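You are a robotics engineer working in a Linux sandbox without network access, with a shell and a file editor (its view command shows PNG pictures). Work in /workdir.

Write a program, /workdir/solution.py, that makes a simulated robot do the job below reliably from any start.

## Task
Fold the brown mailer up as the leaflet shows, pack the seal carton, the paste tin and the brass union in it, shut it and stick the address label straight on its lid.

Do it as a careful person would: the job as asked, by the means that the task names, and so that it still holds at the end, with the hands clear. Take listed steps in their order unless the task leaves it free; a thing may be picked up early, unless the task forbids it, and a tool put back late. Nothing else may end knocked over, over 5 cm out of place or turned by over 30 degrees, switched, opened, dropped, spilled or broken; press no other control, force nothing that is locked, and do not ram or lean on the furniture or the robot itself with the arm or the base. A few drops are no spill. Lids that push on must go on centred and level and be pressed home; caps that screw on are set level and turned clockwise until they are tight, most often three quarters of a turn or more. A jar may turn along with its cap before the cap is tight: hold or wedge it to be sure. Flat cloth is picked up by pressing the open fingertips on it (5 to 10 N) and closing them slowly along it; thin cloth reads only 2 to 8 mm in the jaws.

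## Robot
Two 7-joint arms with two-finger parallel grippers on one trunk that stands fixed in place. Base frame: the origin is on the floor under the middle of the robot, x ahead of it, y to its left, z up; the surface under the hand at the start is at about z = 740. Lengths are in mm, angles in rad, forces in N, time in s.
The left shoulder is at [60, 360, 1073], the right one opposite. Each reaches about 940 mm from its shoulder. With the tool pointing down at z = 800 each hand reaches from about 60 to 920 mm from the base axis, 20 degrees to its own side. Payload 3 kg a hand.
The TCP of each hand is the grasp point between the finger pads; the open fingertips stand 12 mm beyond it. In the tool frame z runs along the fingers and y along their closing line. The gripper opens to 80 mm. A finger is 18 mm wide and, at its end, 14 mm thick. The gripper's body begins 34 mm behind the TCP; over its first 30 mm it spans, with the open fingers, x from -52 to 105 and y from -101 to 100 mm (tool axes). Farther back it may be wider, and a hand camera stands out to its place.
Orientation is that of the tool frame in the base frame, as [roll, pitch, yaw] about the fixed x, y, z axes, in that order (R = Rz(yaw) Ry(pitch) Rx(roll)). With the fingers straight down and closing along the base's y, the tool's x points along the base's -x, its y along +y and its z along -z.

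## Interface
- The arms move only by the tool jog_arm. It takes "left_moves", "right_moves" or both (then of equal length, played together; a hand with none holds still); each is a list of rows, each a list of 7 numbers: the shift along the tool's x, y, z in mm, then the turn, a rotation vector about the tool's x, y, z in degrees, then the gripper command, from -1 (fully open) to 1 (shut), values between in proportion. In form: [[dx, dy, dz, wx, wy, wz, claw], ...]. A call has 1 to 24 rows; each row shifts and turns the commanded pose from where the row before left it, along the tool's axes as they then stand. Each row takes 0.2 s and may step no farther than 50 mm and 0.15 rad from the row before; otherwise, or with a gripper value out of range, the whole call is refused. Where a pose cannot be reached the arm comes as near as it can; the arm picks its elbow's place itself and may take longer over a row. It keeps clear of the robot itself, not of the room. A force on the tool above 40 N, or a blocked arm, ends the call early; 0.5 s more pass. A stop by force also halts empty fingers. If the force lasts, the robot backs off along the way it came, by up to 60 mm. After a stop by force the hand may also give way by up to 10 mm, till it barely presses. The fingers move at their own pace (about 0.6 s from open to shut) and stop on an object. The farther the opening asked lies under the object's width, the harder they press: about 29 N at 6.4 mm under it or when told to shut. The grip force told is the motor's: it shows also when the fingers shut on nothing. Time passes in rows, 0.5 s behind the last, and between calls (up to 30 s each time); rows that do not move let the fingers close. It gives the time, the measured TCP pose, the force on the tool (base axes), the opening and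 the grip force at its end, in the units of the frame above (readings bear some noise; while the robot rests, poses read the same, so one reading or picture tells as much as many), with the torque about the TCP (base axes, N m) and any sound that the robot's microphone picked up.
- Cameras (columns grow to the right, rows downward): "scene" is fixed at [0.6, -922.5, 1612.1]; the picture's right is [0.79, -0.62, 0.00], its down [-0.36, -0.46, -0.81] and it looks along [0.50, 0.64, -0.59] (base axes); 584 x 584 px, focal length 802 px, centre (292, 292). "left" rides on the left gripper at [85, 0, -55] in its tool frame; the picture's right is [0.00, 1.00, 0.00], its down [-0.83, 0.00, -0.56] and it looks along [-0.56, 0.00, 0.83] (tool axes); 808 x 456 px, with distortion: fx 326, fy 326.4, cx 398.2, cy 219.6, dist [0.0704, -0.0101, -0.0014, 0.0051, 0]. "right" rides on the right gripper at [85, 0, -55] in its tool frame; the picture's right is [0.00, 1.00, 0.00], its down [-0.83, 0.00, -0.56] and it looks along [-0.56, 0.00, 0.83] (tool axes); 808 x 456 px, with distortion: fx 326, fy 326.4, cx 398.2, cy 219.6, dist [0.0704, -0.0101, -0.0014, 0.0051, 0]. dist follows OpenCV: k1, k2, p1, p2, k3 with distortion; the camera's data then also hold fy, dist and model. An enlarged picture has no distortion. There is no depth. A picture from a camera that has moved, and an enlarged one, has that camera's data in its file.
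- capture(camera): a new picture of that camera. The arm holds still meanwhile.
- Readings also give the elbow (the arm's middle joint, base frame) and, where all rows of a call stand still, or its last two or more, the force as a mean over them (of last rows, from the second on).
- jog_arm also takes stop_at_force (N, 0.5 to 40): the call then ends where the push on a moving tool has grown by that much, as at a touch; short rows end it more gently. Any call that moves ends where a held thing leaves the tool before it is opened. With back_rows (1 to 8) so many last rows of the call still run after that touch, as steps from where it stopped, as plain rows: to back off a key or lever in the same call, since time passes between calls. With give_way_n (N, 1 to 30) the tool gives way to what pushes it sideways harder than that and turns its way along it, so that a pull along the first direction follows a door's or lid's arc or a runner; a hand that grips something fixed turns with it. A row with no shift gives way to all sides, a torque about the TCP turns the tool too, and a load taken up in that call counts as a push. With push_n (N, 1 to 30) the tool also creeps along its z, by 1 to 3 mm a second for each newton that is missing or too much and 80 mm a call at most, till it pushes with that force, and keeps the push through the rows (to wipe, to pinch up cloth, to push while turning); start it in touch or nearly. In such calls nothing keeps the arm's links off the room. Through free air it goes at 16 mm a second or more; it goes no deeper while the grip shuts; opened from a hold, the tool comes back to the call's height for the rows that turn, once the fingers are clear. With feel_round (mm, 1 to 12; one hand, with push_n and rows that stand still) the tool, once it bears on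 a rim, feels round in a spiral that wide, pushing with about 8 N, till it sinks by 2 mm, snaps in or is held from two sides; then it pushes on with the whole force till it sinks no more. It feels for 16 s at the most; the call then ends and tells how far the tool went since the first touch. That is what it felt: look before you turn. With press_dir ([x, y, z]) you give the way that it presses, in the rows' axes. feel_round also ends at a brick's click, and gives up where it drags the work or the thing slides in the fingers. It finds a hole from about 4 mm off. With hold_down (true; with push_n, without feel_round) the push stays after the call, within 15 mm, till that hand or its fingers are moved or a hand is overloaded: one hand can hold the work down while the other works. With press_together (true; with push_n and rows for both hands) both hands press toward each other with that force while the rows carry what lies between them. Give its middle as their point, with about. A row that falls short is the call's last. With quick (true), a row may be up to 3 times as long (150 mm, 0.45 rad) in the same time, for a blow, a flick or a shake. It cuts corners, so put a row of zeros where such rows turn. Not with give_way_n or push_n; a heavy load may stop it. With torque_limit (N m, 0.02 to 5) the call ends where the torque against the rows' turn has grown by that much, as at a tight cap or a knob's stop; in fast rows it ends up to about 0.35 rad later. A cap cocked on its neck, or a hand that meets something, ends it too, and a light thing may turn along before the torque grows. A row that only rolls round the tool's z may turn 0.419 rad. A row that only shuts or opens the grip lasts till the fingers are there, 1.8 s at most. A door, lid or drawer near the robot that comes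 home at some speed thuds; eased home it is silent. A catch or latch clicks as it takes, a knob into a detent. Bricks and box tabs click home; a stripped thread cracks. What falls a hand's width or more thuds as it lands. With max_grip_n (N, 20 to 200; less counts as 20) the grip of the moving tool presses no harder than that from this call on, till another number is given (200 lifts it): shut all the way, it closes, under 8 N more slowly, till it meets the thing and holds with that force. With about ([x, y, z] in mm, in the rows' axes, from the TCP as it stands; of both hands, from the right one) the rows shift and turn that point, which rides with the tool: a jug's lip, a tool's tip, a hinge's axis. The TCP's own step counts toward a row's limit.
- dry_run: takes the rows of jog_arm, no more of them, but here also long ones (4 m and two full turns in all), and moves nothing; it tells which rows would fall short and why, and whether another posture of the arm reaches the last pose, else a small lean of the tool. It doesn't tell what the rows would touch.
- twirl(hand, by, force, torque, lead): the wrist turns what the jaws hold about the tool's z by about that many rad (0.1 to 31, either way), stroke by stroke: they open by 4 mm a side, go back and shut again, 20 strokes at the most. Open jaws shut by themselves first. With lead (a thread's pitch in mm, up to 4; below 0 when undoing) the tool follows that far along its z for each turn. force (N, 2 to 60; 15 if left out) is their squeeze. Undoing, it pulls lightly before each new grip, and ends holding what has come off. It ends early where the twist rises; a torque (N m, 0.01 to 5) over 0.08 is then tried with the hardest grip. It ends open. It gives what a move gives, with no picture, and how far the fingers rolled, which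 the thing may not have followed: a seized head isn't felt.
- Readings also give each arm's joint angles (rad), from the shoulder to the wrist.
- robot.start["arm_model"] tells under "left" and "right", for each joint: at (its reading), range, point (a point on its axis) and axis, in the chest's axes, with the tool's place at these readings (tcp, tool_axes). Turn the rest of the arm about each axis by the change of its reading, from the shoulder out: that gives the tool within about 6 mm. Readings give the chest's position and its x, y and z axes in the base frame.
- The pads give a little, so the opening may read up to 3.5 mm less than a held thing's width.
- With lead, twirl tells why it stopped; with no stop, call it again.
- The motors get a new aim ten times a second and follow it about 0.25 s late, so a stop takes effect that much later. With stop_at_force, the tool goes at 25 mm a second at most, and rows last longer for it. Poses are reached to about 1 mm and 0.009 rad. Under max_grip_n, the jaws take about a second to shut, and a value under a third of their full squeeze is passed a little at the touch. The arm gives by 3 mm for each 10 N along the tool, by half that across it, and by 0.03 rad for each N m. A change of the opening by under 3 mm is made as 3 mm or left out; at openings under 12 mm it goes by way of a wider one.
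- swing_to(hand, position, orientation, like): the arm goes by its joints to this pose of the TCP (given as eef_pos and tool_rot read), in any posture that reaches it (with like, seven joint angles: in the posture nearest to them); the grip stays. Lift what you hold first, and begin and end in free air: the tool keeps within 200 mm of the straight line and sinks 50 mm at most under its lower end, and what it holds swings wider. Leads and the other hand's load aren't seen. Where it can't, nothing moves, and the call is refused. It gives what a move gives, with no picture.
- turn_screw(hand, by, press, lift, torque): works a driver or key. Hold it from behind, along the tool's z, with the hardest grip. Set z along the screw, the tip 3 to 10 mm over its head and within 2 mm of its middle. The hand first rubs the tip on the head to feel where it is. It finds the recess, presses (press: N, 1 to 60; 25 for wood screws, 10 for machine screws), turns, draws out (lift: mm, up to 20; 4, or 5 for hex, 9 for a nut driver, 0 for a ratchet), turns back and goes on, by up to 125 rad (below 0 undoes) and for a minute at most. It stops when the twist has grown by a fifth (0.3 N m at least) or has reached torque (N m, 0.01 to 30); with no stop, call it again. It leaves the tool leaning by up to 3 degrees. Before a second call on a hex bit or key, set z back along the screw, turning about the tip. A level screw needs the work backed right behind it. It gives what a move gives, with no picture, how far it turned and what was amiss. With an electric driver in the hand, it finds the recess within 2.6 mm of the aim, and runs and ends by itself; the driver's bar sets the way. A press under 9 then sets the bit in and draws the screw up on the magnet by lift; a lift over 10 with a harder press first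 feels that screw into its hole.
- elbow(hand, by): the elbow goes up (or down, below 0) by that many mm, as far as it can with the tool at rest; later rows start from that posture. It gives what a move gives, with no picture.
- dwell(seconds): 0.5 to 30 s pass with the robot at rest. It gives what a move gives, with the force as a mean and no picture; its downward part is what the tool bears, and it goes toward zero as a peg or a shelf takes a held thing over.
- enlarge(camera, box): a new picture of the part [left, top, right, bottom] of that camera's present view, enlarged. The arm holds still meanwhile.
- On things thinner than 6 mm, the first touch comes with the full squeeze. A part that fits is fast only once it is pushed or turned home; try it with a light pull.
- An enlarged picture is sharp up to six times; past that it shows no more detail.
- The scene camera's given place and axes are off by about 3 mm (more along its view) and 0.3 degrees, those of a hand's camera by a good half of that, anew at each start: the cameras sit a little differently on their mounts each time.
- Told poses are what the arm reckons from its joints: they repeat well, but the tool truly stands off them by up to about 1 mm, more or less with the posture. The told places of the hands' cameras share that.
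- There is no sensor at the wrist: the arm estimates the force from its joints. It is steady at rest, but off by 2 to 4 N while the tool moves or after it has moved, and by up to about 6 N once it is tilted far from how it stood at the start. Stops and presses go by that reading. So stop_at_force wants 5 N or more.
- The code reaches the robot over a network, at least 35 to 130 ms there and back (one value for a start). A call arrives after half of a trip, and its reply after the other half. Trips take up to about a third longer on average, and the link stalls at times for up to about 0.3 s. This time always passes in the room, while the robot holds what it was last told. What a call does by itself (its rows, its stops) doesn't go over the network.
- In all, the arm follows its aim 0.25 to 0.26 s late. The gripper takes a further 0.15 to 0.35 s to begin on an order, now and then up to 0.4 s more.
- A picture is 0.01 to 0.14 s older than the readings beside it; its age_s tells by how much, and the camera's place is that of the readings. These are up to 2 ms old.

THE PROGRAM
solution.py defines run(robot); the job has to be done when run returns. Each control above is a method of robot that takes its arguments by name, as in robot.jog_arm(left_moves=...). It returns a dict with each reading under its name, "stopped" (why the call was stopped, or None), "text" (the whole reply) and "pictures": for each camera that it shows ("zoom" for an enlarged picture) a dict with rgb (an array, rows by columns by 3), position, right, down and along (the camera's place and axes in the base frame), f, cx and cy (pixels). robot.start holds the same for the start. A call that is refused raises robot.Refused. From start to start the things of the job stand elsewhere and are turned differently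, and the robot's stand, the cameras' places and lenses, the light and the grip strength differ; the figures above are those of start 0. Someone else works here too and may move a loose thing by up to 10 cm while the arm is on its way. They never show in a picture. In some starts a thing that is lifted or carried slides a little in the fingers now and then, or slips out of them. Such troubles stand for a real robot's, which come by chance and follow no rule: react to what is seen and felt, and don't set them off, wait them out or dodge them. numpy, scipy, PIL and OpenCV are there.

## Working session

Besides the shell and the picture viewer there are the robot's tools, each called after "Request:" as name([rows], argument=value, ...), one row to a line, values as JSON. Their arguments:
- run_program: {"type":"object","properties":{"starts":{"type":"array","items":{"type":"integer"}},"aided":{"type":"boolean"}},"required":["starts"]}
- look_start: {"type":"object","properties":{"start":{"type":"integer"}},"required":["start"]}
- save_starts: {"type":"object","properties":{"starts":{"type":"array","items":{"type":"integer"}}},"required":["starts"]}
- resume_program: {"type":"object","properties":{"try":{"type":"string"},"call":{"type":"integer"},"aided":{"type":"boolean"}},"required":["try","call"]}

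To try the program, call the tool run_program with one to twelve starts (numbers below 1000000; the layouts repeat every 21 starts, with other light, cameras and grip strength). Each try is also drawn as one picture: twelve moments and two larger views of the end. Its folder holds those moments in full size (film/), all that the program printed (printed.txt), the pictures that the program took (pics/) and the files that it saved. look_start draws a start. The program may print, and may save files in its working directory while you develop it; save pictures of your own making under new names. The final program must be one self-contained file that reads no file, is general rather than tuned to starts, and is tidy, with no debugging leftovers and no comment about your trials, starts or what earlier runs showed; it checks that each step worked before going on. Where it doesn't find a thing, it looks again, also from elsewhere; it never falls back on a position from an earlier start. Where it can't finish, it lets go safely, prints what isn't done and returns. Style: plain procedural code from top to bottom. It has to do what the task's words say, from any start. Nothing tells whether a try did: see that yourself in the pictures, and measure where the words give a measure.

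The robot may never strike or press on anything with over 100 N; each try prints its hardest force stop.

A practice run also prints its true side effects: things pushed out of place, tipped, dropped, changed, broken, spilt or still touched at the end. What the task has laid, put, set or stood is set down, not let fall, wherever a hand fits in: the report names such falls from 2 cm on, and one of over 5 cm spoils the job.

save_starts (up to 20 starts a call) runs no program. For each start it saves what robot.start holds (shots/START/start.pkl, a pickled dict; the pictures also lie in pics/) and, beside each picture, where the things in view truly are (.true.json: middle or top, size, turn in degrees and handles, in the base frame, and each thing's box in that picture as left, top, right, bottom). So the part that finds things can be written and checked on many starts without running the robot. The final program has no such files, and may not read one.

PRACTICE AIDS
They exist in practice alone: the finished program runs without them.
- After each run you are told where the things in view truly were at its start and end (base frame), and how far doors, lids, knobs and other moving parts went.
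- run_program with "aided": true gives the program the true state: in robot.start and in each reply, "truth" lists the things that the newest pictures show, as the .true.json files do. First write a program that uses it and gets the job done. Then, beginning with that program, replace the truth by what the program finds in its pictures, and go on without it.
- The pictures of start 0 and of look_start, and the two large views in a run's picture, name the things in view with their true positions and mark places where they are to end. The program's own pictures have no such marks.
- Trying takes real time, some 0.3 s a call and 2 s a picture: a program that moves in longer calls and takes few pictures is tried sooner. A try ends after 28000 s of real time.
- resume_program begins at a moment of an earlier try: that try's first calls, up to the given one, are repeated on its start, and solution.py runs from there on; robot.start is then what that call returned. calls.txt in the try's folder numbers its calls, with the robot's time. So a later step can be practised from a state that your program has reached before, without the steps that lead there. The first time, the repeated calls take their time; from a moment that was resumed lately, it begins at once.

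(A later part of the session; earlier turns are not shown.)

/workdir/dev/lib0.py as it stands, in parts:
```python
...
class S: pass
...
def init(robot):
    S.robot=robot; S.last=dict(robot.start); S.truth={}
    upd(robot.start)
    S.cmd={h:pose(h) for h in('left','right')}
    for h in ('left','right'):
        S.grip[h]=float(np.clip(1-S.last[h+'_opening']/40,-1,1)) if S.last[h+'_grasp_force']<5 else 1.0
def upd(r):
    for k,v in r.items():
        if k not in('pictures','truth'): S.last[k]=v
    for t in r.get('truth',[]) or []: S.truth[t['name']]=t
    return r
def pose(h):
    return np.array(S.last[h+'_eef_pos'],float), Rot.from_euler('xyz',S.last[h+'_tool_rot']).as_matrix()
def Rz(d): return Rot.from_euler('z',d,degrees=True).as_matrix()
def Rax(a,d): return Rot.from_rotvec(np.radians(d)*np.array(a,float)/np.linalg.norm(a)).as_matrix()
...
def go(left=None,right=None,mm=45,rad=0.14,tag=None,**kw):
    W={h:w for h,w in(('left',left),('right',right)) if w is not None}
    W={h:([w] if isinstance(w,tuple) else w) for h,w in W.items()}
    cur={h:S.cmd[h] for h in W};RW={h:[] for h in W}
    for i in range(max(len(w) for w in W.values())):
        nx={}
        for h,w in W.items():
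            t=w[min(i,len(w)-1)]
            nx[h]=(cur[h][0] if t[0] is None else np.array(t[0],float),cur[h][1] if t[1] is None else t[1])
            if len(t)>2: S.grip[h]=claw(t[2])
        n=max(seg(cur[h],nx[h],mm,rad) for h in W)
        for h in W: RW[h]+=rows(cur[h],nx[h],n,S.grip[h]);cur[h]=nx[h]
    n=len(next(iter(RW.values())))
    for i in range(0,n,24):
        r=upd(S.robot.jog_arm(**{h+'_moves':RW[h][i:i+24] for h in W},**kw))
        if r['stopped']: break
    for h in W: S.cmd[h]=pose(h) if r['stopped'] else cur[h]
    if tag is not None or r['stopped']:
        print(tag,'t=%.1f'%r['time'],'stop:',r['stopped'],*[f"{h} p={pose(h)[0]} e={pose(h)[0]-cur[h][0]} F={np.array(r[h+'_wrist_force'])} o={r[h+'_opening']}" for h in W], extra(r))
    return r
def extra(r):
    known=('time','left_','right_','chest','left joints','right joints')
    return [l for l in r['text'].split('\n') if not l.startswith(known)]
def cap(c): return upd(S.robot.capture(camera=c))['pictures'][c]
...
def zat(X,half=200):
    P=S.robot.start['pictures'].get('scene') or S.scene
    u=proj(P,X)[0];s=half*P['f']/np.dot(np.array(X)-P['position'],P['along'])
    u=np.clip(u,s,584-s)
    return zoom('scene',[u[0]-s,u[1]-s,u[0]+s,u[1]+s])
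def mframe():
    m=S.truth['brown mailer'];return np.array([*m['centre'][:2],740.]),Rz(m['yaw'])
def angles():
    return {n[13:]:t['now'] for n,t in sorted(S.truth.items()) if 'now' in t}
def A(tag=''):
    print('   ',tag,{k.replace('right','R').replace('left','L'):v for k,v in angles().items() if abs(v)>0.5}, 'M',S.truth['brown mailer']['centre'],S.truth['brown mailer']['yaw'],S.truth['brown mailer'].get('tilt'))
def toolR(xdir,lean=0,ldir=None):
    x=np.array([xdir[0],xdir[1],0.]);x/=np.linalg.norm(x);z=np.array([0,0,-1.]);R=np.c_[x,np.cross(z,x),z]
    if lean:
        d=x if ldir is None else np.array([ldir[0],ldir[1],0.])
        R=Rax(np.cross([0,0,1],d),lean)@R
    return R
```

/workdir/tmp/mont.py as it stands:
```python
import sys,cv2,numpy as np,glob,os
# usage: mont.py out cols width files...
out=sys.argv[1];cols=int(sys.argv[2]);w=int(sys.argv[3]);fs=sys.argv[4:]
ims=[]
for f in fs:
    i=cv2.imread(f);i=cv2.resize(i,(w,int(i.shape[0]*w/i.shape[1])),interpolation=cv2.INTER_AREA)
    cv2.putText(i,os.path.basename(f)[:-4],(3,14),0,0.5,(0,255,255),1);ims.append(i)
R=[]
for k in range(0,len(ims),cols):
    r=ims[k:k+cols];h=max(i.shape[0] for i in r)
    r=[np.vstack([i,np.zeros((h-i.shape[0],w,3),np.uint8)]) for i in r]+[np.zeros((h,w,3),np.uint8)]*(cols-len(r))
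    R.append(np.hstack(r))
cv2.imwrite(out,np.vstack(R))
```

View /workdir/tmp/a.png

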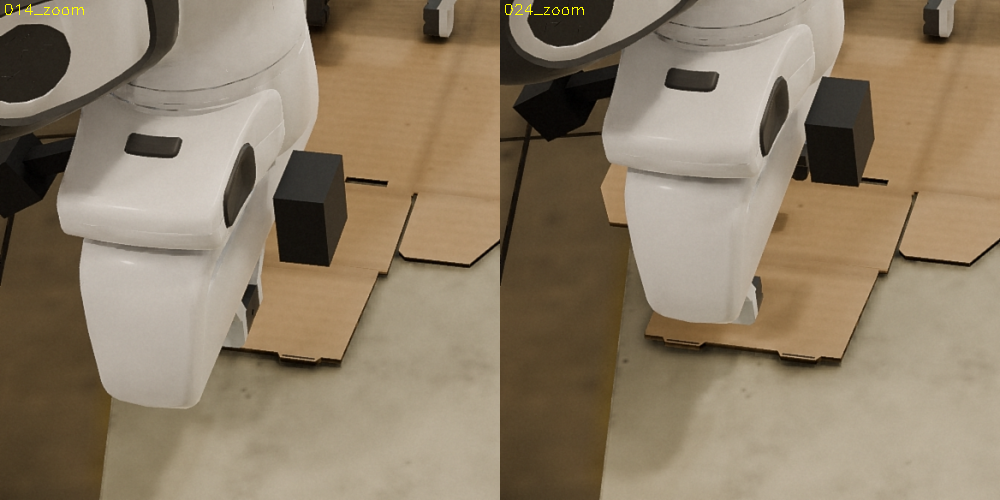

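```bash
cd /workdir; python3 - <<'EOF'
s=open('dev/lib0.py').read()
s=s.replace("known=('time',","known=('stop','time',")
open('dev/lib0.py','w').write(s)
EOF
cat > dev/e2.py <<'EOF'
def run(robot):
    init(robot)
    c,M=mframe()
    W=lambda x,y,z: c+M@[x,y,z]
    RL=toolR(M@[-1,0,0],15);RR=toolR(M@[0,-1,0])
    go(left=(W(-50,0,100),RL,60),right=(W(236,0,100),RR,0))
    go(left=(W(-50,0,22),RL),right=(W(236,0,16),RR,0))
    go(left=(W(-50,0,11),RL),right=(W(236,0,12),RR,0),tag='b',mm=1.5)
    cap('scene')
    L=122
    for off,op,R in ((-40*np.cos(0.07),80,Rax(M@[0,1,0],4)@RR),(14.5,0,RR)):
        dz=0 if op==0 else 2.8
        go(right=(W(215+off+5,0,40),R,op))
        go(right=(W(215+off+5,0,16+dz),R,op))
        go(right=(W(215+off+5,0,12+dz),R,op),tag='d',mm=1)
        go(right=(W(215+off-2,0,12+dz),R),tag='c',mm=2);A()
        for ph in (1,2,3,5,10):
            r=L-2-min(ph,10)/10*5
            a=np.radians(ph)
            go(right=(W(93+off+r*np.cos(a),0,12+dz+r*np.sin(a)),R),tag=ph,mm=5);A()
        if angles()['right outer wall']>5: break
    else: return
    for ph in (20,30,45,60,75,90):
        r=L-10;a=np.radians(ph)
        go(right=(W(93+off+r*np.cos(a),0,11.5+dz+r*np.sin(a)),R),tag=ph,mm=10);A()
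    zat(W(100,0,30),200);A()
    go(right=(W(200,0,160),R),tag='rel',mm=20);A()
    zat(W(100,0,30),200);A()
    upd(robot.dwell(seconds=5));A()
    upd(robot.dwell(seconds=20));A()
EOF
cat dev/lib0.py dev/e2.py > solution.py
```

```text
(no output)
```

Request:
run_program(starts=[3], aided=true)

```text
start 3: the program ran to its end; ended at 26 s after 22 calls; force stops 0; side effects: spk mailer is still touched; picture: runs/009_start3/film.png
truly, at the start (base frame, mm): brown mailer middle [544.0, 76.0, 741.0], turned -105.0 degrees; seal carton middle [654.0, 337.0, 748.0], turned -101.0 degrees; brown mailer inside top [548.0, 75.0, 743.0], turned -105.0 degrees; paste tin middle [854.0, 174.0, 748.0], turned -145.0 degrees; brass union middle [805.0, 246.0, 748.0], turned 155.0 degrees; address label middle [738.0, -307.0, 815.0], turned -84.0 degrees; brown mailer left inner wall middle [593.0, 256.0, 741.0], turned to 0.0 degrees (shut 90.0, open 0.0); brown mailer left wall top middle [585.0, 225.0, 741.0], turned to 0.0 degrees (shut 90.0, open 0.0); brown mailer left front ear middle [496.0, 207.0, 741.0], turned to -0.0 degrees (shut 90.0, open 0.0); brown mailer left outer wall middle [576.0, 194.0, 741.0], turned to -0.0 degrees (shut 90.0, open 0.0); brown mailer right inner wall middle [494.0, -104.0, 741.0], turned to 0.0 degrees (shut 90.0, open 0.0); brown mailer right wall top middle [503.0, -73.0, 741.0], turned to 0.0 degrees (shut 90.0, open 0.0); brown mailer right outer wall middle [511.0, -42.0, 741.0], turned to -0.0 degrees (shut 90.0, open 0.0); brown mailer left back ear middle [652.0, 164.0, 741.0], turned to 0.0 degrees (shut 90.0, open 0.0); brown mailer right back ear middle [592.0, -55.0, 741.0], turned to 0.0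 degrees (shut 90.0, open 0.0); brown mailer right front ear middle [435.0, -12.0, 741.0], turned to -0.0 degrees (shut 90.0, open 0.0)
truly, at the end (base frame, mm): brown mailer middle [546.0, 78.0, 741.0], turned -106.0 degrees; seal carton middle [654.0, 337.0, 748.0], turned -101.0 degrees; brown mailer inside top [549.0, 77.0, 743.0], turned -106.0 degrees; paste tin middle [854.0, 174.0, 748.0], turned -145.0 degrees; brass union middle [805.0, 246.0, 748.0], turned 155.0 degrees; address label middle [738.0, -307.0, 815.0], turned -84.0 degrees; brown mailer right inner wall middle [495.0, -101.0, 742.0], turned to 0.4 degrees (shut 90.0, open 0.0); brown mailer left outer wall middle [579.0, 196.0, 742.0], turned to 0.0 degrees (shut 90.0, open 0.0); brown mailer right wall top middle [504.0, -71.0, 742.0], turned to 0.2 degrees (shut 90.0, open 0.0); brown mailer back wall middle [625.0, 56.0, 741.0], turned to 0.0 degrees (shut 90.0, open 0.0); brown mailer front wall middle [466.0, 101.0, 742.0], turned to 0.0 degrees (shut 90.0, open 0.0); brown mailer left back ear middle [654.0, 166.0, 742.0], turned to 0.0 degrees (shut 90.0, open 0.0); brown mailer left front ear middle [498.0, 209.0, 742.0], turned to 0.0 degrees (shut 90.0, open 0.0); brown mailer right outer wall middle [512.0, -40.0, 742.0], turned to 0.1 degrees (shut 90.0, open 0.0); brown mailer left wall top middle [587.0, 227.0, 742.0], turned to -0.0 degrees (shut 90.0, open 0.0); brown mailer left inner wall middle [596.0, 258.0, 742.0], turned to -0.0 degrees (shut 90.0, open 0.0)
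truly, parts that move: brown mailer left inner wall turns from 90 (shut) to 0 (open) degrees: 0 at the start, 0 to 0 on the way, -0 at the end; brown mailer left wall top turns from 90 (shut) to 0 (open) degrees: 0 at the start, 0 to 0 on the way, -0 at the end; brown mailer left front ear turns from 90 (shut) to 0 (open) degrees: -0 at the start, -0 to -0 on the way, 0 at the end; brown mailer left outer wall turns from 90 (shut) to 0 (open) degrees: -0 at the start, -0 to -0 on the way, 0 at the end; brown mailer right inner wall turns from 90 (shut) to 0 (open) degrees: 0 at the start, 0 to 8.8 on the way, 0.4 at the end; brown mailer right wall top turns from 90 (shut) to 0 (open) degrees: 0 at the start, 0 to 8.7 on the way, 0.2 at the end; brown mailer right outer wall turns from 90 (shut) to 0 (open) degrees: -0 at the start, -0 to 2 on the way, 0.1 at the end; brown mailer left back ear turns from 90 (shut) to 0 (open) degrees: 0 at the start, 0 to 0 on the way, 0 at the end
b t=6.8 stop: None left p=[557.7 124.8 756.5] e=[0.8 0.5 5.5] F=[-5.6  1.  14.9] o=60.5 right p=[ 482.9 -151.8  752.3] e=[-0.   0.2  0.3] F=[-0.7 -3.1  2.3] o=0.0 []
d t=10.7 stop: None right p=[497.5 -98.3 755.8] e=[ 0.1 -0.3  1. ] F=[ 1.7 -3.5  3.3] o=79.8 []
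c t=12.1 stop: None right p=[498.8 -92.8 755.6] e=[-0.4 -1.6  0.8] F=[ 0.4 -7.3  2.3] o=80.0 []
     {} M [544.0, 76.0, 741.0] -105.0 0
1 t=12.9 stop: None right p=[498.8 -92.2 756.3] e=[-0.5 -1.5 -0.6] F=[-0.8 -6.1 -0.8] o=80.0 []
     {} M [544.0, 76.0, 741.0] -106.0 0
2 t=13.7 stop: None right p=[499.3 -92.1 758.3] e=[-0.2 -1.9 -0.7] F=[ 0.5 -5.8 -0.3] o=80.0 []
     {'R outer wall': 1.0} M [544.0, 77.0, 741.0] -106.0 0
3 t=14.5 stop: None right p=[498.9 -91.8 760.8] e=[-0.7 -2.2 -0.2] F=[ 0.4 -6.8  0.8] o=80.0 []
     {'R outer wall': 1.9, 'R wall top': 0.7} M [545.0, 77.0, 741.0] -106.0 0
5 t=15.3 stop: None right p=[499.9 -91.1 764.6] e=[-0.1 -2.7 -0.4] F=[-2.3 -8.4 -0.7] o=80.0 []
     {'R inner wall': 2.0, 'R outer wall': 2.0, 'R wall top': 2.3} M [545.0, 77.0, 741.0] -106.0 0
10 t=16.6 stop: None right p=[500.1 -87.5 773.8] e=[-0.8 -2.8 -1. ] F=[-1.2 -8.5  0.4] o=80.0 []
     {'R inner wall': 8.8, 'R wall top': 8.7} M [545.0, 78.0, 741.0] -106.0 0
d t=19.8 stop: None right p=[ 482.8 -150.6  752.4] e=[-0.5 -0.1  0.4] F=[ 0.3 -2.7  0.8] o=0.0 []
c t=21.2 stop: None right p=[ 485.  -143.5  752.5] e=[-0.1  0.2  0.5] F=[-1.8 -2.6  2.6] o=0.0 []
     {} M [545.0, 78.0, 741.0] -106.0 0
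1 t=22.0 stop: None right p=[ 485.3 -143.5  754.3] e=[ 0.  -0.3  0.2] F=[-1.9 -2.4  0.8] o=0.0 []
     {} M [545.0, 78.0, 741.0] -106.0 0
2 t=22.8 stop: None right p=[ 485.2 -142.4  756.3] e=[-0.2  0.3  0.1] F=[ 0.6 -2.4  2.3] o=0.0 []
     {} M [545.0, 78.0, 741.0] -106.0 0
3 t=23.6 stop: None right p=[ 485.2 -142.5  757.8] e=[-0.3 -0.4 -0.4] F=[-1.9 -3.1  1.5] o=0.0 []
     {} M [546.0, 78.0, 741.0] -106.0 0
5 t=24.4 stop: None right p=[ 485.5 -141.   761.6] e=[-0.4 -0.1 -0.6] F=[-2.6 -2.2  0.1] o=0.0 []
     {} M [546.0, 78.0, 741.0] -106.0 0
10 t=25.6 stop: None right p=[ 487.1 -137.3  771.4] e=[ 0.2 -0.1 -0.6] F=[ 0.  -1.5  0.7] o=0.0 []
     {} M [546.0, 78.0, 741.0] -106.0 0
```

```bash
cd /workdir; cat > dev/e2.py <<'EOF'
def run(robot):
    init(robot)
    c,M=mframe()
    W=lambda x,y,z: c+M@[x,y,z]
    RL=toolR(M@[-1,0,0],20);RR=Rax(M@[1,0,0],4)@toolR(M@[1,0,0],0)
    def tip(y,z,x=35):   # pad lower edge of the -y finger
        s=np.sign((RR[:,1]@M[:,1]))
        return W(x,y,z)+RR[:,1]*s*40-RR[:,2]*12.3
    def arc(ph,sq=0):
        a=np.radians(ph);L=59
        if ph<=90: return tip(-53.5-L*np.cos(a)-1.5*np.sin(a)+sq,L*np.sin(a)-np.clip((ph-15)/3,0,12))
        return tip(-53.5-47*np.cos(a)-1.5*np.sin(a),1.5+47*np.sin(a)-1.5*np.cos(a))
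    go(left=(W(-70,0,100),RL,60),right=(arc(0,-5)+[0,0,80],RR,80))
    go(left=(W(-70,0,23),RL),right=(arc(0,-5)+[0,0,4],RR))
    go(left=(W(-70,0,12),RL),right=(arc(0,-5)-[0,0,1],RR),tag='b',mm=1.5)
    cap('scene');cap('right');cap('left')
    go(right=(arc(0,2)-[0,0,1],RR),tag='c',mm=2);A()
    go(right=[(arc(p,2+p/10),RR) for p in (3,6,10,15,20)],tag=20,mm=3);A()
    last=20
    for top in (45,60,75,90,105,120,135,150):
        go(right=[(arc(p,max(0,4-(p-20)/10)),RR) for p in range(last+5,top+1,5)],tag=top,mm=10);A()
        if top>=75:
            last=max(20,top-70)
            for p in range(top-15,last-1,-15):
                go(right=(arc(p),RR),mm=10);print('     back',p,angles().get('front wall'))
            last=p
        else: last=top
    zat(W(0,0,30),200);A()
    upd(robot.dwell(seconds=5));A()
    upd(robot.dwell(seconds=20));A()
EOF
cat dev/lib0.py dev/e2.py > solution.py
```

```text
(no output)
```

Request:
run_program(starts=[3], aided=true)

```text
start 3: the program ran to its end; ended at 83 s after 42 calls; force stops 0; side effects: spk mailer is still touched; picture: runs/010_start3/film.png
truly, at the start (base frame, mm): brown mailer middle [544.0, 76.0, 741.0], turned -105.0 degrees; seal carton middle [654.0, 337.0, 748.0], turned -101.0 degrees; brown mailer inside top [548.0, 75.0, 743.0], turned -105.0 degrees; paste tin middle [854.0, 174.0, 748.0], turned -145.0 degrees; brass union middle [805.0, 246.0, 748.0], turned 155.0 degrees; address label middle [738.0, -307.0, 815.0], turned -84.0 degrees; brown mailer left inner wall middle [593.0, 256.0, 741.0], turned to 0.0 degrees (shut 90.0, open 0.0); brown mailer left wall top middle [585.0, 225.0, 741.0], turned to 0.0 degrees (shut 90.0, open 0.0); brown mailer left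 front ear middle [496.0, 207.0, 741.0], turned to -0.0 degrees (shut 90.0, open 0.0); brown mailer left outer wall middle [576.0, 194.0, 741.0], turned to -0.0 degrees (shut 90.0, open 0.0); brown mailer right inner wall middle [494.0, -104.0, 741.0], turned to 0.0 degrees (shut 90.0, open 0.0); brown mailer right wall top middle [503.0, -73.0, 741.0], turned to 0.0 degrees (shut 90.0, open 0.0); brown mailer right outer wall middle [511.0, -42.0, 741.0], turned to -0.0 degrees (shut 90.0, open 0.0); brown mailer left back ear middle [652.0, 164.0, 741.0], turned to 0.0 degrees (shut 90.0, open 0.0); brown mailer right back ear middle [592.0, -55.0, 741.0], turned to 0.0 degrees (shut 90.0, open 0.0); brown mailer right front ear middle [435.0, -12.0, 741.0], turned to -0.0 degrees (shut 90.0, open 0.0)
truly, at the end (base frame, mm): brown mailer middle [546.0, 76.0, 741.0], turned -105.0 degrees; brown mailer inside top [550.0, 75.0, 743.0], turned -105.0 degrees; paste tin middle [854.0, 174.0, 748.0], turned -145.0 degrees; brass union middle [805.0, 246.0, 748.0], turned 155.0 degrees; address label middle [738.0, -307.0, 815.0], turned -84.0 degrees; brown mailer left outer wall middle [577.0, 195.0, 742.0], turned to 0.0 degrees (shut 90.0, open 0.0); brown mailer left wall top middle [586.0, 226.0, 742.0], turned to -0.0 degrees (shut 90.0, open 0.0); brown mailer left back ear middle [653.0, 165.0, 742.0], turned to 0.0 degrees (shut 90.0, open 0.0); brown mailer left front ear middle [497.0, 206.0, 742.0], turned to -0.0 degrees (shut 90.0, open 0.0); brown mailer front wall middle [467.0, 97.0, 742.0], turned to 1.1 degrees (shut 90.0, open 0.0); brown mailer right outer wall middle [515.0, -42.0, 741.0], turned to -0.0 degrees (shut 90.0, open 0.0); brown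 mailer back wall middle [626.0, 55.0, 741.0], turned to -0.0 degrees (shut 90.0, open 0.0); brown mailer left inner wall middle [594.0, 257.0, 742.0], turned to -0.0 degrees (shut 90.0, open 0.0); brown mailer right front ear middle [439.0, -13.0, 742.0], turned to -0.0 degrees (shut 90.0, open 0.0); brown mailer right wall top middle [507.0, -74.0, 741.0], turned to 0.0 degrees (shut 90.0, open 0.0); brown mailer right back ear middle [596.0, -54.0, 742.0], turned to -0.0 degrees (shut 90.0, open 0.0)
truly, parts that move: brown mailer left inner wall turns from 90 (shut) to 0 (open) degrees: 0 at the start, 0 to 0 on the way, -0 at the end; brown mailer left wall top turns from 90 (shut) to 0 (open) degrees: 0 at the start, 0 to 0 on the way, -0 at the end; brown mailer left front ear turns from 90 (shut) to 0 (open) degrees: -0 at the start, -0 to -0 on the way, -0 at the end; brown mailer left outer wall turns from 90 (shut) to 0 (open) degrees: -0 at the start, -0 to -0 on the way, 0 at the end; brown mailer right inner wall turns from 90 (shut) to 0 (open) degrees: 0 at the start, 0 to 0 on the way, -0 at the end; brown mailer right wall top turns from 90 (shut) to 0 (open) degrees: 0 at the start, 0 to 0 on the way, 0 at the end; brown mailer right outer wall turns from 90 (shut) to 0 (open) degrees: -0 at the start, -0 to -0 on the way, -0 at the end; brown mailer left back ear turns from 90 (shut) to 0 (open) degrees: 0 at the start, 0 to 0 on the way, 0 at the end
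b t=7.4 stop: None left p=[562.3 144.  757.2] e=[0.2 0.4 5.2] F=[-3.1  0.3 15.3] o=60.1 right p=[460.   62.2 754. ] e=[ 0.8 -0.3 -0.1] F=[-1.2 -2.2  1.7] o=80.0 []
c t=9.2 stop: None right p=[463.3  62.  754.4] e=[-2.6  1.3  0.3] F=[-6.2  0.1  1.7] o=80.0 []
     {} M [544.0, 76.0, 741.0] -105.0 0
20 t=11.8 stop: None right p=[471.3  59.  774. ] e=[ 0.5 -0.4  0.4] F=[ 0.6 -2.3 -1.3] o=80.0 []
     {'front wall': 1.1} M [546.0, 76.0, 741.0] -105.0 0
45 t=13.4 stop: None right p=[481.2  56.1 786.8] e=[ 0.1 -0.5  0. ] F=[ 0.5 -0.2 -0.7] o=80.0 []
     {'front wall': 1.1} M [546.0, 76.0, 741.0] -105.0 0
60 t=14.7 stop: None right p=[490.9  53.4 794.6] e=[-0.3 -0.5  0.4] F=[ 0.  -1.3  1.1] o=80.0 []
     {'front wall': 1.1} M [546.0, 76.0, 741.0] -105.0 0
75 t=15.8 stop: None right p=[505.4  50.5 800.4] e=[0.6 0.2 0.4] F=[ 0.3 -2.4 -0.8] o=80.0 []
     {'front wall': 1.1} M [546.0, 76.0, 741.0] -105.0 0
     back 60 1.1
     back 45 1.1
     back 30 1.1
90 t=21.9 stop: None right p=[519.9  45.6 802.1] e=[ 0.4 -0.7  0. ] F=[-2.1 -2.6  0.8] o=80.0 []
     {'front wall': 1.1} M [546.0, 76.0, 741.0] -105.0 0
     back 75 1.1
     back 60 1.1
     back 45 1.1
     back 30 1.1
105 t=29.6 stop: None right p=[531.6  43.1 802.5] e=[ 0.3 -0.1  0.2] F=[-0.7 -2.8  0.5] o=80.0 []
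     {'front wall': 1.1} M [546.0, 76.0, 741.0] -105.0 0
     back 90 1.1
     back 75 1.1
     back 60 1.1
     back 45 1.1
120 t=37.5 stop: None right p=[543.1  39.6 797.8] e=[ 0.7 -0.6 -0.2] F=[-0.8 -1.6  2.3] o=80.0 []
     {'front wall': 1.1} M [546.0, 76.0, 741.0] -105.0 0
     back 105 1.1
     back 90 1.1
     back 75 1.1
     back 60 1.1
135 t=45.3 stop: None right p=[552.3  36.9 791.3] e=[ 0.2 -0.7  0.4] F=[-1.5 -2.6 -0.1] o=80.0 []
     {'front wall': 1.1} M [546.0, 76.0, 741.0] -105.0 0
     back 120 1.1
     back 105 1.1
     back 90 1.1
     back 75 1.1
150 t=53.0 stop: None right p=[559.8  35.  782.2] e=[ 0.2 -0.6  0.8] F=[-0.1 -2.5  0.9] o=80.0 []
     {'front wall': 1.1} M [546.0, 76.0, 741.0] -105.0 0
     back 135 1.1
     back 120 1.1
     back 105 1.1
     back 90 1.1
     {'front wall': 1.1} M [546.0, 76.0, 741.0] -105.0 0
     {'front wall': 1.1} M [546.0, 76.0, 741.0] -105.0 0
     {'front wall': 1.1} M [546.0, 76.0, 741.0] -105.0 0
```

```bash
cd /workdir; cat >> dev/lib0.py <<'EOF'
PIV={'back wall':(0,53.5),'front wall':(0,-53.5),'left outer wall':(-93.3,0),'right outer wall':(93.3,0)}
FLAT={'left back ear':(-90,83.2),'left front ear':(-90,-83.2),'right back ear':(90,83.2),'right front ear':(90,-83.2),'left inner wall':(-158.1,0),'right inner wall':(158.1,0),'left wall top':(-151.2,0),'right wall top':(151.2,0),'lid':(0,111.9),'tuck flap':(0,215.2),'left lid wing':(-82,161.8),'right lid wing':(82,161.8)}
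_upd=upd
def upd(r):
    if r.get('truth'): S.fresh={t['name']:t for t in r['truth']}
    return _upd(r)
def mfine():
    T=S.fresh;a=[(0,0)];b=[S.truth['brown mailer']['centre'][:2]]
    for n,p in {**PIV,**FLAT}.items():
        t=T.get('brown mailer '+n)
        if t and (n in PIV or t['pivot'][2]<743): a.append(p);b.append(t['pivot'][:2])
    a=np.array(a,float);b=np.array(b,float)
    if len(a)<3: return mframe()
    A_=a-a.mean(0);B=b-b.mean(0);th=np.degrees(np.arctan2((A_[:,0]*B[:,1]-A_[:,1]*B[:,0]).sum(),(A_*B).sum()))
    M=Rz(th);return np.r_[b.mean(0)-M[:2,:2]@a.mean(0),740.],M
def ang(n):
    t=S.fresh.get('brown mailer '+n);return t['now'] if t else None
EOF
cat > dev/e2.py <<'EOF'
def run(robot):
    init(robot)
    c,M=mfine()
    W=lambda x,y,z: c+M@[x,y,z]
    RL=toolR(M@[-1,0,0],20);RR=Rax(M@[1,0,0],9)@toolR(M@[1,0,0],0)
    def tip(y,z,x=72):   # pad lower edge of the -y finger
        s=np.sign((RR[:,1]@M[:,1]))
        return W(x,y,z)+RR[:,1]*s*40-RR[:,2]*12.3
    def arc(ph,sq=0):
        a=np.radians(ph);L=59
        d=np.clip(5+ph/5,0,12)
        if ph<=90: return tip(-53.5-L*np.cos(a)-1.5*np.sin(a)+sq+d*0.15,L*np.sin(a)-d)
        return tip(-53.5-47*np.cos(a)-1.5*np.sin(a),1.5+47*np.sin(a)-1.5*np.cos(a))
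    go(left=(W(-40,0,100),RL,60),right=(arc(0,-5)+[0,0,80],RR,80))
    go(left=(W(-40,0,23),RL),right=(arc(0,-5)+[0,0,4],RR))
    go(left=(W(-40,0,11),RL),right=(arc(0,-5),RR),tag='b',mm=1.5)
    cap('right')
    go(right=(arc(0,3),RR),tag='c',mm=2)
    for p in (3,6,10,15,20,25,30):
        go(right=(arc(p,3+p/10),RR),mm=3);print(p,ang('front wall'),S.last['right_wrist_force'],end='; ')
    if ang('front wall')<10: return
    last=30
    for top in (45,60,75,90,105,120,135,150):
        go(right=[(arc(p,max(0,6-(p-30)/5)),RR) for p in range(last+5,top+1,5)],mm=10);print('\ntop',top,ang('front wall'),S.last['right_wrist_force'],end=' back: ')
        if top>=60:
            for p in range(top-15,25,-15):
                go(right=(arc(p),RR),mm=10);print(p,ang('front wall'),end='; ')
                if ang('front wall')>p+8: break
            last=p
        else: last=top
    zat(W(0,0,30),200);A()
    upd(robot.dwell(seconds=5));A()
    upd(robot.dwell(seconds=20));A()
EOF
cat dev/lib0.py dev/e2.py > solution.py
```

```text
(no output)
```

Request:
run_program(starts=[3], aided=true)

```text
start 3: the program ran to its end; ended at 15 s after 12 calls; force stops 0; side effects: spk mailer is still touched; spk mailer front is still touched; picture: runs/011_start3/film.png
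truly, at the start (base frame, mm): brown mailer middle [544.0, 76.0, 741.0], turned -105.0 degrees; seal carton middle [654.0, 337.0, 748.0], turned -101.0 degrees; brown mailer inside top [548.0, 75.0, 743.0], turned -105.0 degrees; paste tin middle [854.0, 174.0, 748.0], turned -145.0 degrees; brass union middle [805.0, 246.0, 748.0], turned 155.0 degrees; address label middle [738.0, -307.0, 815.0], turned -84.0 degrees; brown mailer left inner wall middle [593.0, 256.0, 741.0], turned to 0.0 degrees (shut 90.0, open 0.0); brown mailer left wall top middle [585.0, 225.0, 741.0], turned to 0.0 degrees (shut 90.0, open 0.0); brown mailer left front ear middle [496.0, 207.0, 741.0], turned to -0.0 degrees (shut 90.0, open 0.0); brown mailer left outer wall middle [576.0, 194.0, 741.0], turned to -0.0 degrees (shut 90.0, open 0.0); brown mailer right inner wall middle [494.0, -104.0, 741.0], turned to 0.0 degrees (shut 90.0, open 0.0); brown mailer right wall top middle [503.0, -73.0, 741.0], turned to 0.0 degrees (shut 90.0, open 0.0); brown mailer right outer wall middle [511.0, -42.0, 741.0], turned to -0.0 degrees (shut 90.0, open 0.0); brown mailer left back ear middle [652.0, 164.0, 741.0], turned to 0.0 degrees (shut 90.0, open 0.0); brown mailer right back ear middle [592.0, -55.0, 741.0], turned to 0.0 degrees (shut 90.0, open 0.0); brown mailer right front ear middle [435.0, -12.0, 741.0], turned to -0.0 degrees (shut 90.0, open 0.0)
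truly, at the end (base frame, mm): brown mailer middle [545.0, 76.0, 741.0], turned -105.0 degrees; seal carton middle [654.0, 337.0, 748.0], turned -101.0 degrees; brown mailer inside top [549.0, 75.0, 743.0], turned -105.0 degrees; paste tin middle [854.0, 174.0, 748.0], turned -145.0 degrees; brass union middle [805.0, 246.0, 748.0], turned 155.0 degrees; address label middle [738.0, -307.0, 815.0], turned -84.0 degrees; brown mailer right front ear middle [437.0, -12.0, 742.0], turned to 0.0 degrees (shut 90.0, open 0.0); brown mailer front wall middle [466.0, 97.0, 742.0], turned to 0.1 degrees (shut 90.0, open 0.0); brown mailer left outer wall middle [577.0, 194.0, 742.0], turned to 0.0 degrees (shut 90.0, open 0.0); brown mailer right outer wall middle [513.0, -42.0, 742.0], turned to 0.0 degrees (shut 90.0, open 0.0); brown mailer back wall middle [625.0, 54.0, 742.0], turned to 0.0 degrees (shut 90.0, open 0.0); brown mailer left back ear middle [653.0, 164.0, 742.0], turned to 0.0 degrees (shut 90.0, open 0.0); brown mailer left front ear middle [496.0, 207.0, 742.0], turned to 0.0 degrees (shut 90.0, open 0.0); brown mailer right wall top middle [504.0, -74.0, 742.0], turned to -0.0 degrees (shut 90.0, open 0.0); brown mailer left wall top middle [585.0, 225.0, 742.0], turned to -0.0 degrees (shut 90.0, open 0.0); brown mailer right inner wall middle [496.0, -104.0, 742.0], turned to -0.0 degrees (shut 90.0, open 0.0)
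truly, parts that move: brown mailer left inner wall turns from 90 (shut) to 0 (open) degrees: 0 at the start, 0 to 0 on the way, 0 at the end; brown mailer left wall top turns from 90 (shut) to 0 (open) degrees: 0 at the start, 0 to 0 on the way, -0 at the end; brown mailer left front ear turns from 90 (shut) to 0 (open) degrees: -0 at the start, -0 to -0 on the way, 0 at the end; brown mailer left outer wall turns from 90 (shut) to 0 (open) degrees: -0 at the start, -0 to -0 on the way, 0 at the end; brown mailer right inner wall turns from 90 (shut) to 0 (open) degrees: 0 at the start, 0 to 0 on the way, -0 at the end; brown mailer right wall top turns from 90 (shut) to 0 (open) degrees: 0 at the start, 0 to 0 on the way, -0 at the end; brown mailer right outer wall turns from 90 (shut) to 0 (open) degrees: -0 at the start, -0 to -0 on the way, 0 at the end; brown mailer left back ear turns from 90 (shut) to 0 (open) degrees: 0 at the start, 0 to 0 on the way, 0 at the end
b t=6.8 stop: None left p=[554.9 115.2 756.9] e=[0.4 0.5 5.9] F=[-5.4  1.2 18.6] o=60.1 right p=[448.4  28.  754.2] e=[-0.1  0.3  0.8] F=[-1.1 -2.  -0.9] o=80.0 []
c t=8.7 stop: None right p=[455.3  25.6 753.1] e=[-0.9  0.  -0.3] F=[-3.   0.5 -0.1] o=80.0 []
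3 0.1 [-3.8, 0.2, -0.3]; 6 0.1 [-3.7, 0.1, -0.4]; 10 0.1 [-3.7, -0.2, -0.5]; 15 0.1 [-3.7, -0.2, -0.5]; 20 0.1 [-3.5, -0.2, -0.5]; 25 0.1 [-3.5, -0.3, -0.5]; 30 0.1 [-3.5, -0.2, -0.4];
```

```bash
cd /workdir; ls runs/011_start3/ runs/011_start3/film; python3 tmp/mont.py tmp/a.png 2 500 $(ls runs/011_start3/film/*.png | sed -n '7p;12p')
```

```text
runs/011_start3/:
calls.txt
film
film.png
pics
printed.txt
solution.py

runs/011_start3/film:
00_0s.png
01_0s.png
02_7s.png
03_7s.png
04_7s.png
05_7s.png
06_12s.png
07_12s.png
08_12s.png
09_12s.png
10_15s.png
11_15s.png
```

View /workdir/tmp/a.png

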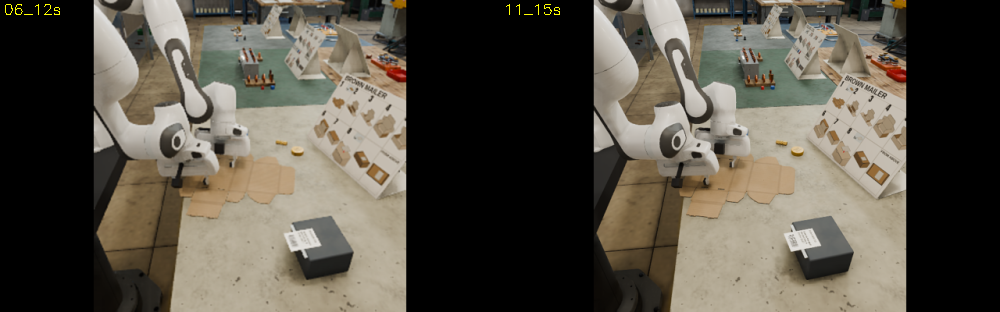

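```bash
cd /workdir; cat runs/011_start3/calls.txt | tr '\n' ';'; cat > dev/e3.py <<'EOF'
def run(robot):
    init(robot)
    print(robot.start['text'])
    p,R=pose('right')
    for d in ([0,0,3],[3,0,0],[-3,0,0],[0,3,0],[0,-3,0]):
        print(d,robot.dry_run(right_moves=[[*(R.T@d),0,0,0,-1]])['text'])
    r=robot.jog_arm(right_moves=[[*(R.T@[0,0,3]),0,0,0,-1]]);print(r['text'])
EOF
cat dev/lib0.py dev/e3.py > solution.py
```

```text
1 3.4 s jog_arm;2 4.5 s jog_arm;3 6.8 s jog_arm;4 6.9 s capture;5 8.7 s jog_arm;6 9.5 s jog_arm;7 10.3 s jog_arm;8 11.3 s jog_arm;9 12.3 s jog_arm;10 13.3 s jog_arm;11 14.3 s jog_arm;12 15.3 s jog_arm;
```

Request:
resume_program(try="011_start3", call=6, aided=true)

```text
start 3: the program ran to its end; ended at 11 s after 6 calls; force stops 0; side effects: spk mailer is still touched; spk mailer front is still touched; picture: runs/012_start3/film.png
truly, at the start (base frame, mm): brown mailer middle [544.0, 76.0, 741.0], turned -105.0 degrees; seal carton middle [654.0, 337.0, 748.0], turned -101.0 degrees; brown mailer inside top [548.0, 75.0, 743.0], turned -105.0 degrees; paste tin middle [854.0, 174.0, 748.0], turned -145.0 degrees; brass union middle [805.0, 246.0, 748.0], turned 155.0 degrees; address label middle [738.0, -307.0, 815.0], turned -84.0 degrees; brown mailer left inner wall middle [593.0, 256.0, 741.0], turned to 0.0 degrees (shut 90.0, open 0.0); brown mailer left wall top middle [585.0, 225.0, 741.0], turned to 0.0 degrees (shut 90.0, open 0.0); brown mailer left front ear middle [496.0, 207.0, 741.0], turned to -0.0 degrees (shut 90.0, open 0.0); brown mailer left outer wall middle [576.0, 194.0, 741.0], turned to -0.0 degrees (shut 90.0, open 0.0); brown mailer right inner wall middle [494.0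, -104.0, 741.0], turned to 0.0 degrees (shut 90.0, open 0.0); brown mailer right wall top middle [503.0, -73.0, 741.0], turned to 0.0 degrees (shut 90.0, open 0.0); brown mailer right outer wall middle [511.0, -42.0, 741.0], turned to -0.0 degrees (shut 90.0, open 0.0); brown mailer left back ear middle [652.0, 164.0, 741.0], turned to 0.0 degrees (shut 90.0, open 0.0); brown mailer right back ear middle [592.0, -55.0, 741.0], turned to 0.0 degrees (shut 90.0, open 0.0); brown mailer right front ear middle [435.0, -12.0, 741.0], turned to -0.0 degrees (shut 90.0, open 0.0)
truly, at the end (base frame, mm): brown mailer middle [545.0, 76.0, 741.0], turned -105.0 degrees; seal carton middle [654.0, 337.0, 748.0], turned -101.0 degrees; brown mailer inside top [549.0, 75.0, 743.0], turned -105.0 degrees; paste tin middle [854.0, 174.0, 748.0], turned -145.0 degrees; brass union middle [805.0, 246.0, 748.0], turned 155.0 degrees; address label middle [738.0, -307.0, 815.0], turned -84.0 degrees; brown mailer right front ear middle [437.0, -12.0, 742.0], turned to 0.0 degrees (shut 90.0, open 0.0); brown mailer front wall middle [465.0, 97.0, 742.0], turned to 0.1 degrees (shut 90.0, open 0.0); brown mailer left outer wall middle [577.0, 194.0, 742.0], turned to 0.0 degrees (shut 90.0, open 0.0); brown mailer right outer wall middle [513.0, -42.0, 742.0], turned to 0.0 degrees (shut 90.0, open 0.0); brown mailer back wall middle [625.0, 54.0, 742.0], turned to 0.0 degrees (shut 90.0, open 0.0); brown mailer left back ear middle [653.0, 164.0, 742.0], turned to 0.0 degrees (shut 90.0, open 0.0); brown mailer left front ear middle [496.0, 207.0, 742.0], turned to 0.0 degrees (shut 90.0, open 0.0); brown mailer right wall top middle [504.0, -74.0, 742.0], turned to -0.0 degrees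 (shut 90.0, open 0.0); brown mailer left wall top middle [585.0, 225.0, 742.0], turned to -0.0 degrees (shut 90.0, open 0.0); brown mailer right inner wall middle [496.0, -104.0, 742.0], turned to -0.0 degrees (shut 90.0, open 0.0)
truly, parts that move: brown mailer left inner wall turns from 90 (shut) to 0 (open) degrees: 0 at the start, 0 to 0 on the way, 0 at the end; brown mailer left wall top turns from 90 (shut) to 0 (open) degrees: 0 at the start, 0 to 0 on the way, -0 at the end; brown mailer left front ear turns from 90 (shut) to 0 (open) degrees: -0 at the start, -0 to -0 on the way, 0 at the end; brown mailer left outer wall turns from 90 (shut) to 0 (open) degrees: -0 at the start, -0 to -0 on the way, 0 at the end; brown mailer right inner wall turns from 90 (shut) to 0 (open) degrees: 0 at the start, 0 to 0 on the way, -0 at the end; brown mailer right wall top turns from 90 (shut) to 0 (open) degrees: 0 at the start, 0 to 0 on the way, -0 at the end; brown mailer right outer wall turns from 90 (shut) to 0 (open) degrees: -0 at the start, -0 to -0 on the way, 0 at the end; brown mailer left back ear turns from 90 (shut) to 0 (open) degrees: 0 at the start, 0 to 0 on the way, 0 at the end
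time: 9.5
left_eef_pos: [555.5, 115.0, 757.1]
left_tool_rot: [3.141, 0.346, 1.306]
left_wrist_force: [-4.2, 1.1, 18.2]
left_ft_torque: [0.24, 0.09, 0.33]
left_opening: 60.1
left_grasp_force: 0.3
left_joint angles: [0.059, 0.632, 0.349, 2.171, 0.401, 0.367, -1.868]
left_elbow: [306.9, 317.0, 1281.9]
right_eef_pos: [455.5, 25.5, 753.2]
right_tool_rot: [-2.983, 0.002, -1.842]
right_wrist_force: [-3.8, 0.2, -0.3]
right_ft_torque: [-0.31, 0.0, -0.01]
right_opening: 80.0
right_grasp_force: 0.0
right_joint angles: [0.738, 0.599, 0.014, 2.19, -0.494, 0.302, -0.084]
right_elbow: [240.9, -194.0, 1288.0]
right joints allow a turn about the tool's z of: [0.175, 0.0]
chest position: [-0.4, -0.1, 1073.1]
chest axes: [[1.0, 0.0, 0.0004], [0.0, 1.0, 0.0], [-0.0004, 0.0, 1.0]]
[0, 0, 3] right hand would fall short: row 1 (row 1: the arm would meet the other arm; short by 3.0 mm and 0.0 rad; no clear posture reaches the last pose from here; it does with the tool turned by [-0.07, -0.244, 0.0] rad about the base axes)
[3, 0, 0] right hand would fall short: row 1 (row 1: the arm would meet the other arm; short by 3.0 mm and 0.0 rad; no clear posture reaches the last pose from here; it does with the tool turned by [-0.07, -0.244, 0.0] rad about the base axes)
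[-3, 0, 0] every row is in reach
[0, 3, 0] right hand would fall short: row 1 (row 1: the arm would meet the other arm; short by 3.0 mm and 0.0 rad; no clear posture reaches the last pose from here; it does with the tool turned by [-0.07, -0.244, 0.0] rad about the base axes)
[0, -3, 0] every row is in reach
time: 10.9
left_eef_pos: [555.5, 115.0, 757.1]
left_tool_rot: [3.141, 0.346, 1.306]
left_wrist_force: [-4.1, 0.7, 18.3]
left_ft_torque: [0.27, 0.08, 0.33]
left_opening: 60.1
left_grasp_force: 0.1
left_joint angles: [0.059, 0.632, 0.349, 2.171, 0.401, 0.367, -1.868]
left_elbow: [306.9, 317.0, 1281.9]
right_eef_pos: [455.5, 25.5, 753.2]
right_tool_rot: [-2.983, 0.002, -1.84]
right_wrist_force: [-3.9, -0.1, -0.4]
right_ft_torque: [-0.31, -0.01, 0.0]
right_opening: 80.0
right_grasp_force: 0.0
right_joint angles: [0.738, 0.599, 0.012, 2.19, -0.494, 0.302, -0.084]
right_elbow: [240.9, -194.0, 1288.0]
right hand out of reach, approached as far as the arm can: row 1 (row 1: the arm would meet the other arm; short by 3.0 mm and 0.0 rad)
right joints allow a turn about the tool's z of: [0.175, 0.0]
chest position: [-0.4, -0.1, 1073.1]
chest axes: [[1.0, 0.0, 0.0004], [0.0, 1.0, 0.0], [-0.0004, 0.0, 1.0]]
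```

```bash
cd /workdir; python3 - <<'EOF'
s=open('dev/lib0.py').read()
s=s.replace("if tag is not None or r['stopped']:","if tag is not None or r['stopped'] or extra(r):")
open('dev/lib0.py','w').write(s)
s=open('dev/e2.py').read()
s=s.replace("RL=toolR(M@[-1,0,0],20)","RL=toolR(M@[-1,0,0],35)").replace("W(-40,0,","W(-60,0,").replace("W(-60,0,11)","W(-60,0,10.5)")
open('dev/e2.py','w').write(s)
EOF
cat dev/lib0.py dev/e2.py > solution.py
```

```text
(no output)
```

Request:
run_program(starts=[3], aided=true)

```text
start 3: the program ran to its end; ended at 104 s after 58 calls; force stops 0; side effects: spk mailer is still touched; picture: runs/013_start3/film.png
truly, at the start (base frame, mm): brown mailer middle [544.0, 76.0, 741.0], turned -105.0 degrees; seal carton middle [654.0, 337.0, 748.0], turned -101.0 degrees; brown mailer inside top [548.0, 75.0, 743.0], turned -105.0 degrees; paste tin middle [854.0, 174.0, 748.0], turned -145.0 degrees; brass union middle [805.0, 246.0, 748.0], turned 155.0 degrees; address label middle [738.0, -307.0, 815.0], turned -84.0 degrees; brown mailer left inner wall middle [593.0, 256.0, 741.0], turned to 0.0 degrees (shut 90.0, open 0.0); brown mailer left wall top middle [585.0, 225.0, 741.0], turned to 0.0 degrees (shut 90.0, open 0.0); brown mailer left front ear middle [496.0, 207.0, 741.0], turned to -0.0 degrees (shut 90.0, open 0.0); brown mailer left outer wall middle [576.0, 194.0, 741.0], turned to -0.0 degrees (shut 90.0, open 0.0); brown mailer right inner wall middle [494.0, -104.0, 741.0], turned to 0.0 degrees (shut 90.0, open 0.0); brown mailer right wall top middle [503.0, -73.0, 741.0], turned to 0.0 degrees (shut 90.0, open 0.0); brown mailer right outer wall middle [511.0, -42.0, 741.0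], turned to -0.0 degrees (shut 90.0, open 0.0); brown mailer left back ear middle [652.0, 164.0, 741.0], turned to 0.0 degrees (shut 90.0, open 0.0); brown mailer right back ear middle [592.0, -55.0, 741.0], turned to 0.0 degrees (shut 90.0, open 0.0); brown mailer right front ear middle [435.0, -12.0, 741.0], turned to -0.0 degrees (shut 90.0, open 0.0)
truly, at the end (base frame, mm): brown mailer middle [550.0, 77.0, 741.0], turned -103.0 degrees; seal carton middle [654.0, 337.0, 748.0], turned -101.0 degrees; brown mailer inside top [554.0, 76.0, 743.0], turned -103.0 degrees; paste tin middle [854.0, 174.0, 748.0], turned -145.0 degrees; brass union middle [805.0, 246.0, 748.0], turned 155.0 degrees; address label middle [738.0, -307.0, 815.0], turned -84.0 degrees; brown mailer right front ear middle [447.0, -16.0, 750.0], turned to 0.0 degrees (shut 90.0, open 0.0); brown mailer left outer wall middle [577.0, 196.0, 742.0], turned to 0.3 degrees (shut 90.0, open 0.0); brown mailer front wall middle [471.0, 95.0, 750.0], turned to 18.1 degrees (shut 90.0, open 0.0); brown mailer left wall top middle [585.0, 227.0, 742.0], turned to -0.0 degrees (shut 90.0, open 0.0); brown mailer left front ear middle [498.0, 205.0, 750.0], turned to -1.0 degrees (shut 90.0, open 0.0); brown mailer left back ear middle [654.0, 169.0, 742.0], turned to 0.3 degrees (shut 90.0, open 0.0); brown mailer right outer wall middle [523.0, -43.0, 741.0], turned to -0.0 degrees (shut 90.0, open 0.0); brown mailer back wall middle [631.0, 58.0, 741.0], turned to -0.0 degrees (shut 90.0, open 0.0); brown mailer right wall top middle [515.0, -74.0, 741.0], turned to 0.0 degrees (shut 90.0, open 0.0); brown mailer left inner wall middle [592.0, 258.0, 742.0], turned to -0.0 degrees (shut 90.0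, open 0.0)
truly, parts that move: brown mailer left inner wall turns from 90 (shut) to 0 (open) degrees: 0 at the start, 0 to 0 on the way, -0 at the end; brown mailer left wall top turns from 90 (shut) to 0 (open) degrees: 0 at the start, 0 to 0 on the way, -0 at the end; brown mailer left front ear turns from 90 (shut) to 0 (open) degrees: -0 at the start, -4.6 to -0 on the way, -1 at the end; brown mailer left outer wall turns from 90 (shut) to 0 (open) degrees: -0 at the start, -0 to 0.3 on the way, 0.3 at the end; brown mailer right inner wall turns from 90 (shut) to 0 (open) degrees: 0 at the start, 0 to 0 on the way, 0 at the end; brown mailer right wall top turns from 90 (shut) to 0 (open) degrees: 0 at the start, 0 to 0 on the way, 0 at the end; brown mailer right outer wall turns from 90 (shut) to 0 (open) degrees: -0 at the start, -0 to -0 on the way, -0 at the end; brown mailer left back ear turns from 90 (shut) to 0 (open) degrees: 0 at the start, 0 to 0.3 on the way, 0.3 at the end
b t=6.8 stop: None left p=[560.3 134.7 757.6] e=[0.5 0.8 7.1] F=[-6.3  0.3 18.9] o=60.1 right p=[448.2  27.8 753.7] e=[-0.3  0.1  0.3] F=[ 0.5 -3.  -0.3] o=80.0 []
c t=8.4 stop: None right p=[455.6  26.  753.7] e=[-0.6  0.4  0.3] F=[-1.9  1.3  0.4] o=80.0 []
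3 2.1 [-0.7, -1.6, -0.9]; 6 4.3 [-0.3, -2.8, -2.0]; 10 7.0 [-0.9, -1.8, -0.4]; 15 10.6 [-2.1, 0.5, -2.1]; 20 13.6 [-6.2, -2.4, -3.1]; 25 17.3 [-5.9, -1.6, -1.9]; 30 21.1 [-5.8, -0.2, -3.9]; 
top 45 33.9 [-4.9, -2.6, -2.1] back: 
top 60 44.0 [-6.5, -2.2, -3.1] back: 45 18.4; 30 18.4; 
top 75 18.4 [-1.4, -1.6, 1.4] back: 60 18.4; 45 18.4; 30 18.4; 
top 90 18.2 [-2.4, -2.1, 1.5] back: 75 18.2; 60 18.2; 45 18.2; 30 18.2; 
top 105 18.2 [0.0, -1.8, 1.6] back: 90 18.2; 75 18.2; 60 18.2; 45 18.2; 30 18.2; 
top 120 18.2 [-2.1, -2.4, -0.2] back: 105 18.2; 90 18.2; 75 18.2; 60 18.2; 45 18.2; 30 18.2; 
top 135 18.2 [0.4, -2.3, -0.9] back: 120 18.2; 105 18.2; 90 18.2; 75 18.2; 60 18.2; 45 18.2; 30 18.2; 
top 150 18.1 [-0.3, -0.5, 0.6] back: 135 18.1; 120 18.1; 105 18.1; 90 18.1; 75 18.1; 60 18.1; 45 18.1; 30 18.1;      {'front wall': 18.1, 'L front ear': -1.0} M [550.0, 77.0, 741.0] -103.0 0
     {'front wall': 18.1, 'L front ear': -1.0} M [550.0, 77.0, 741.0] -103.0 0
     {'front wall': 18.1, 'L front ear': -1.0} M [550.0, 77.0, 741.0] -103.0 0
```

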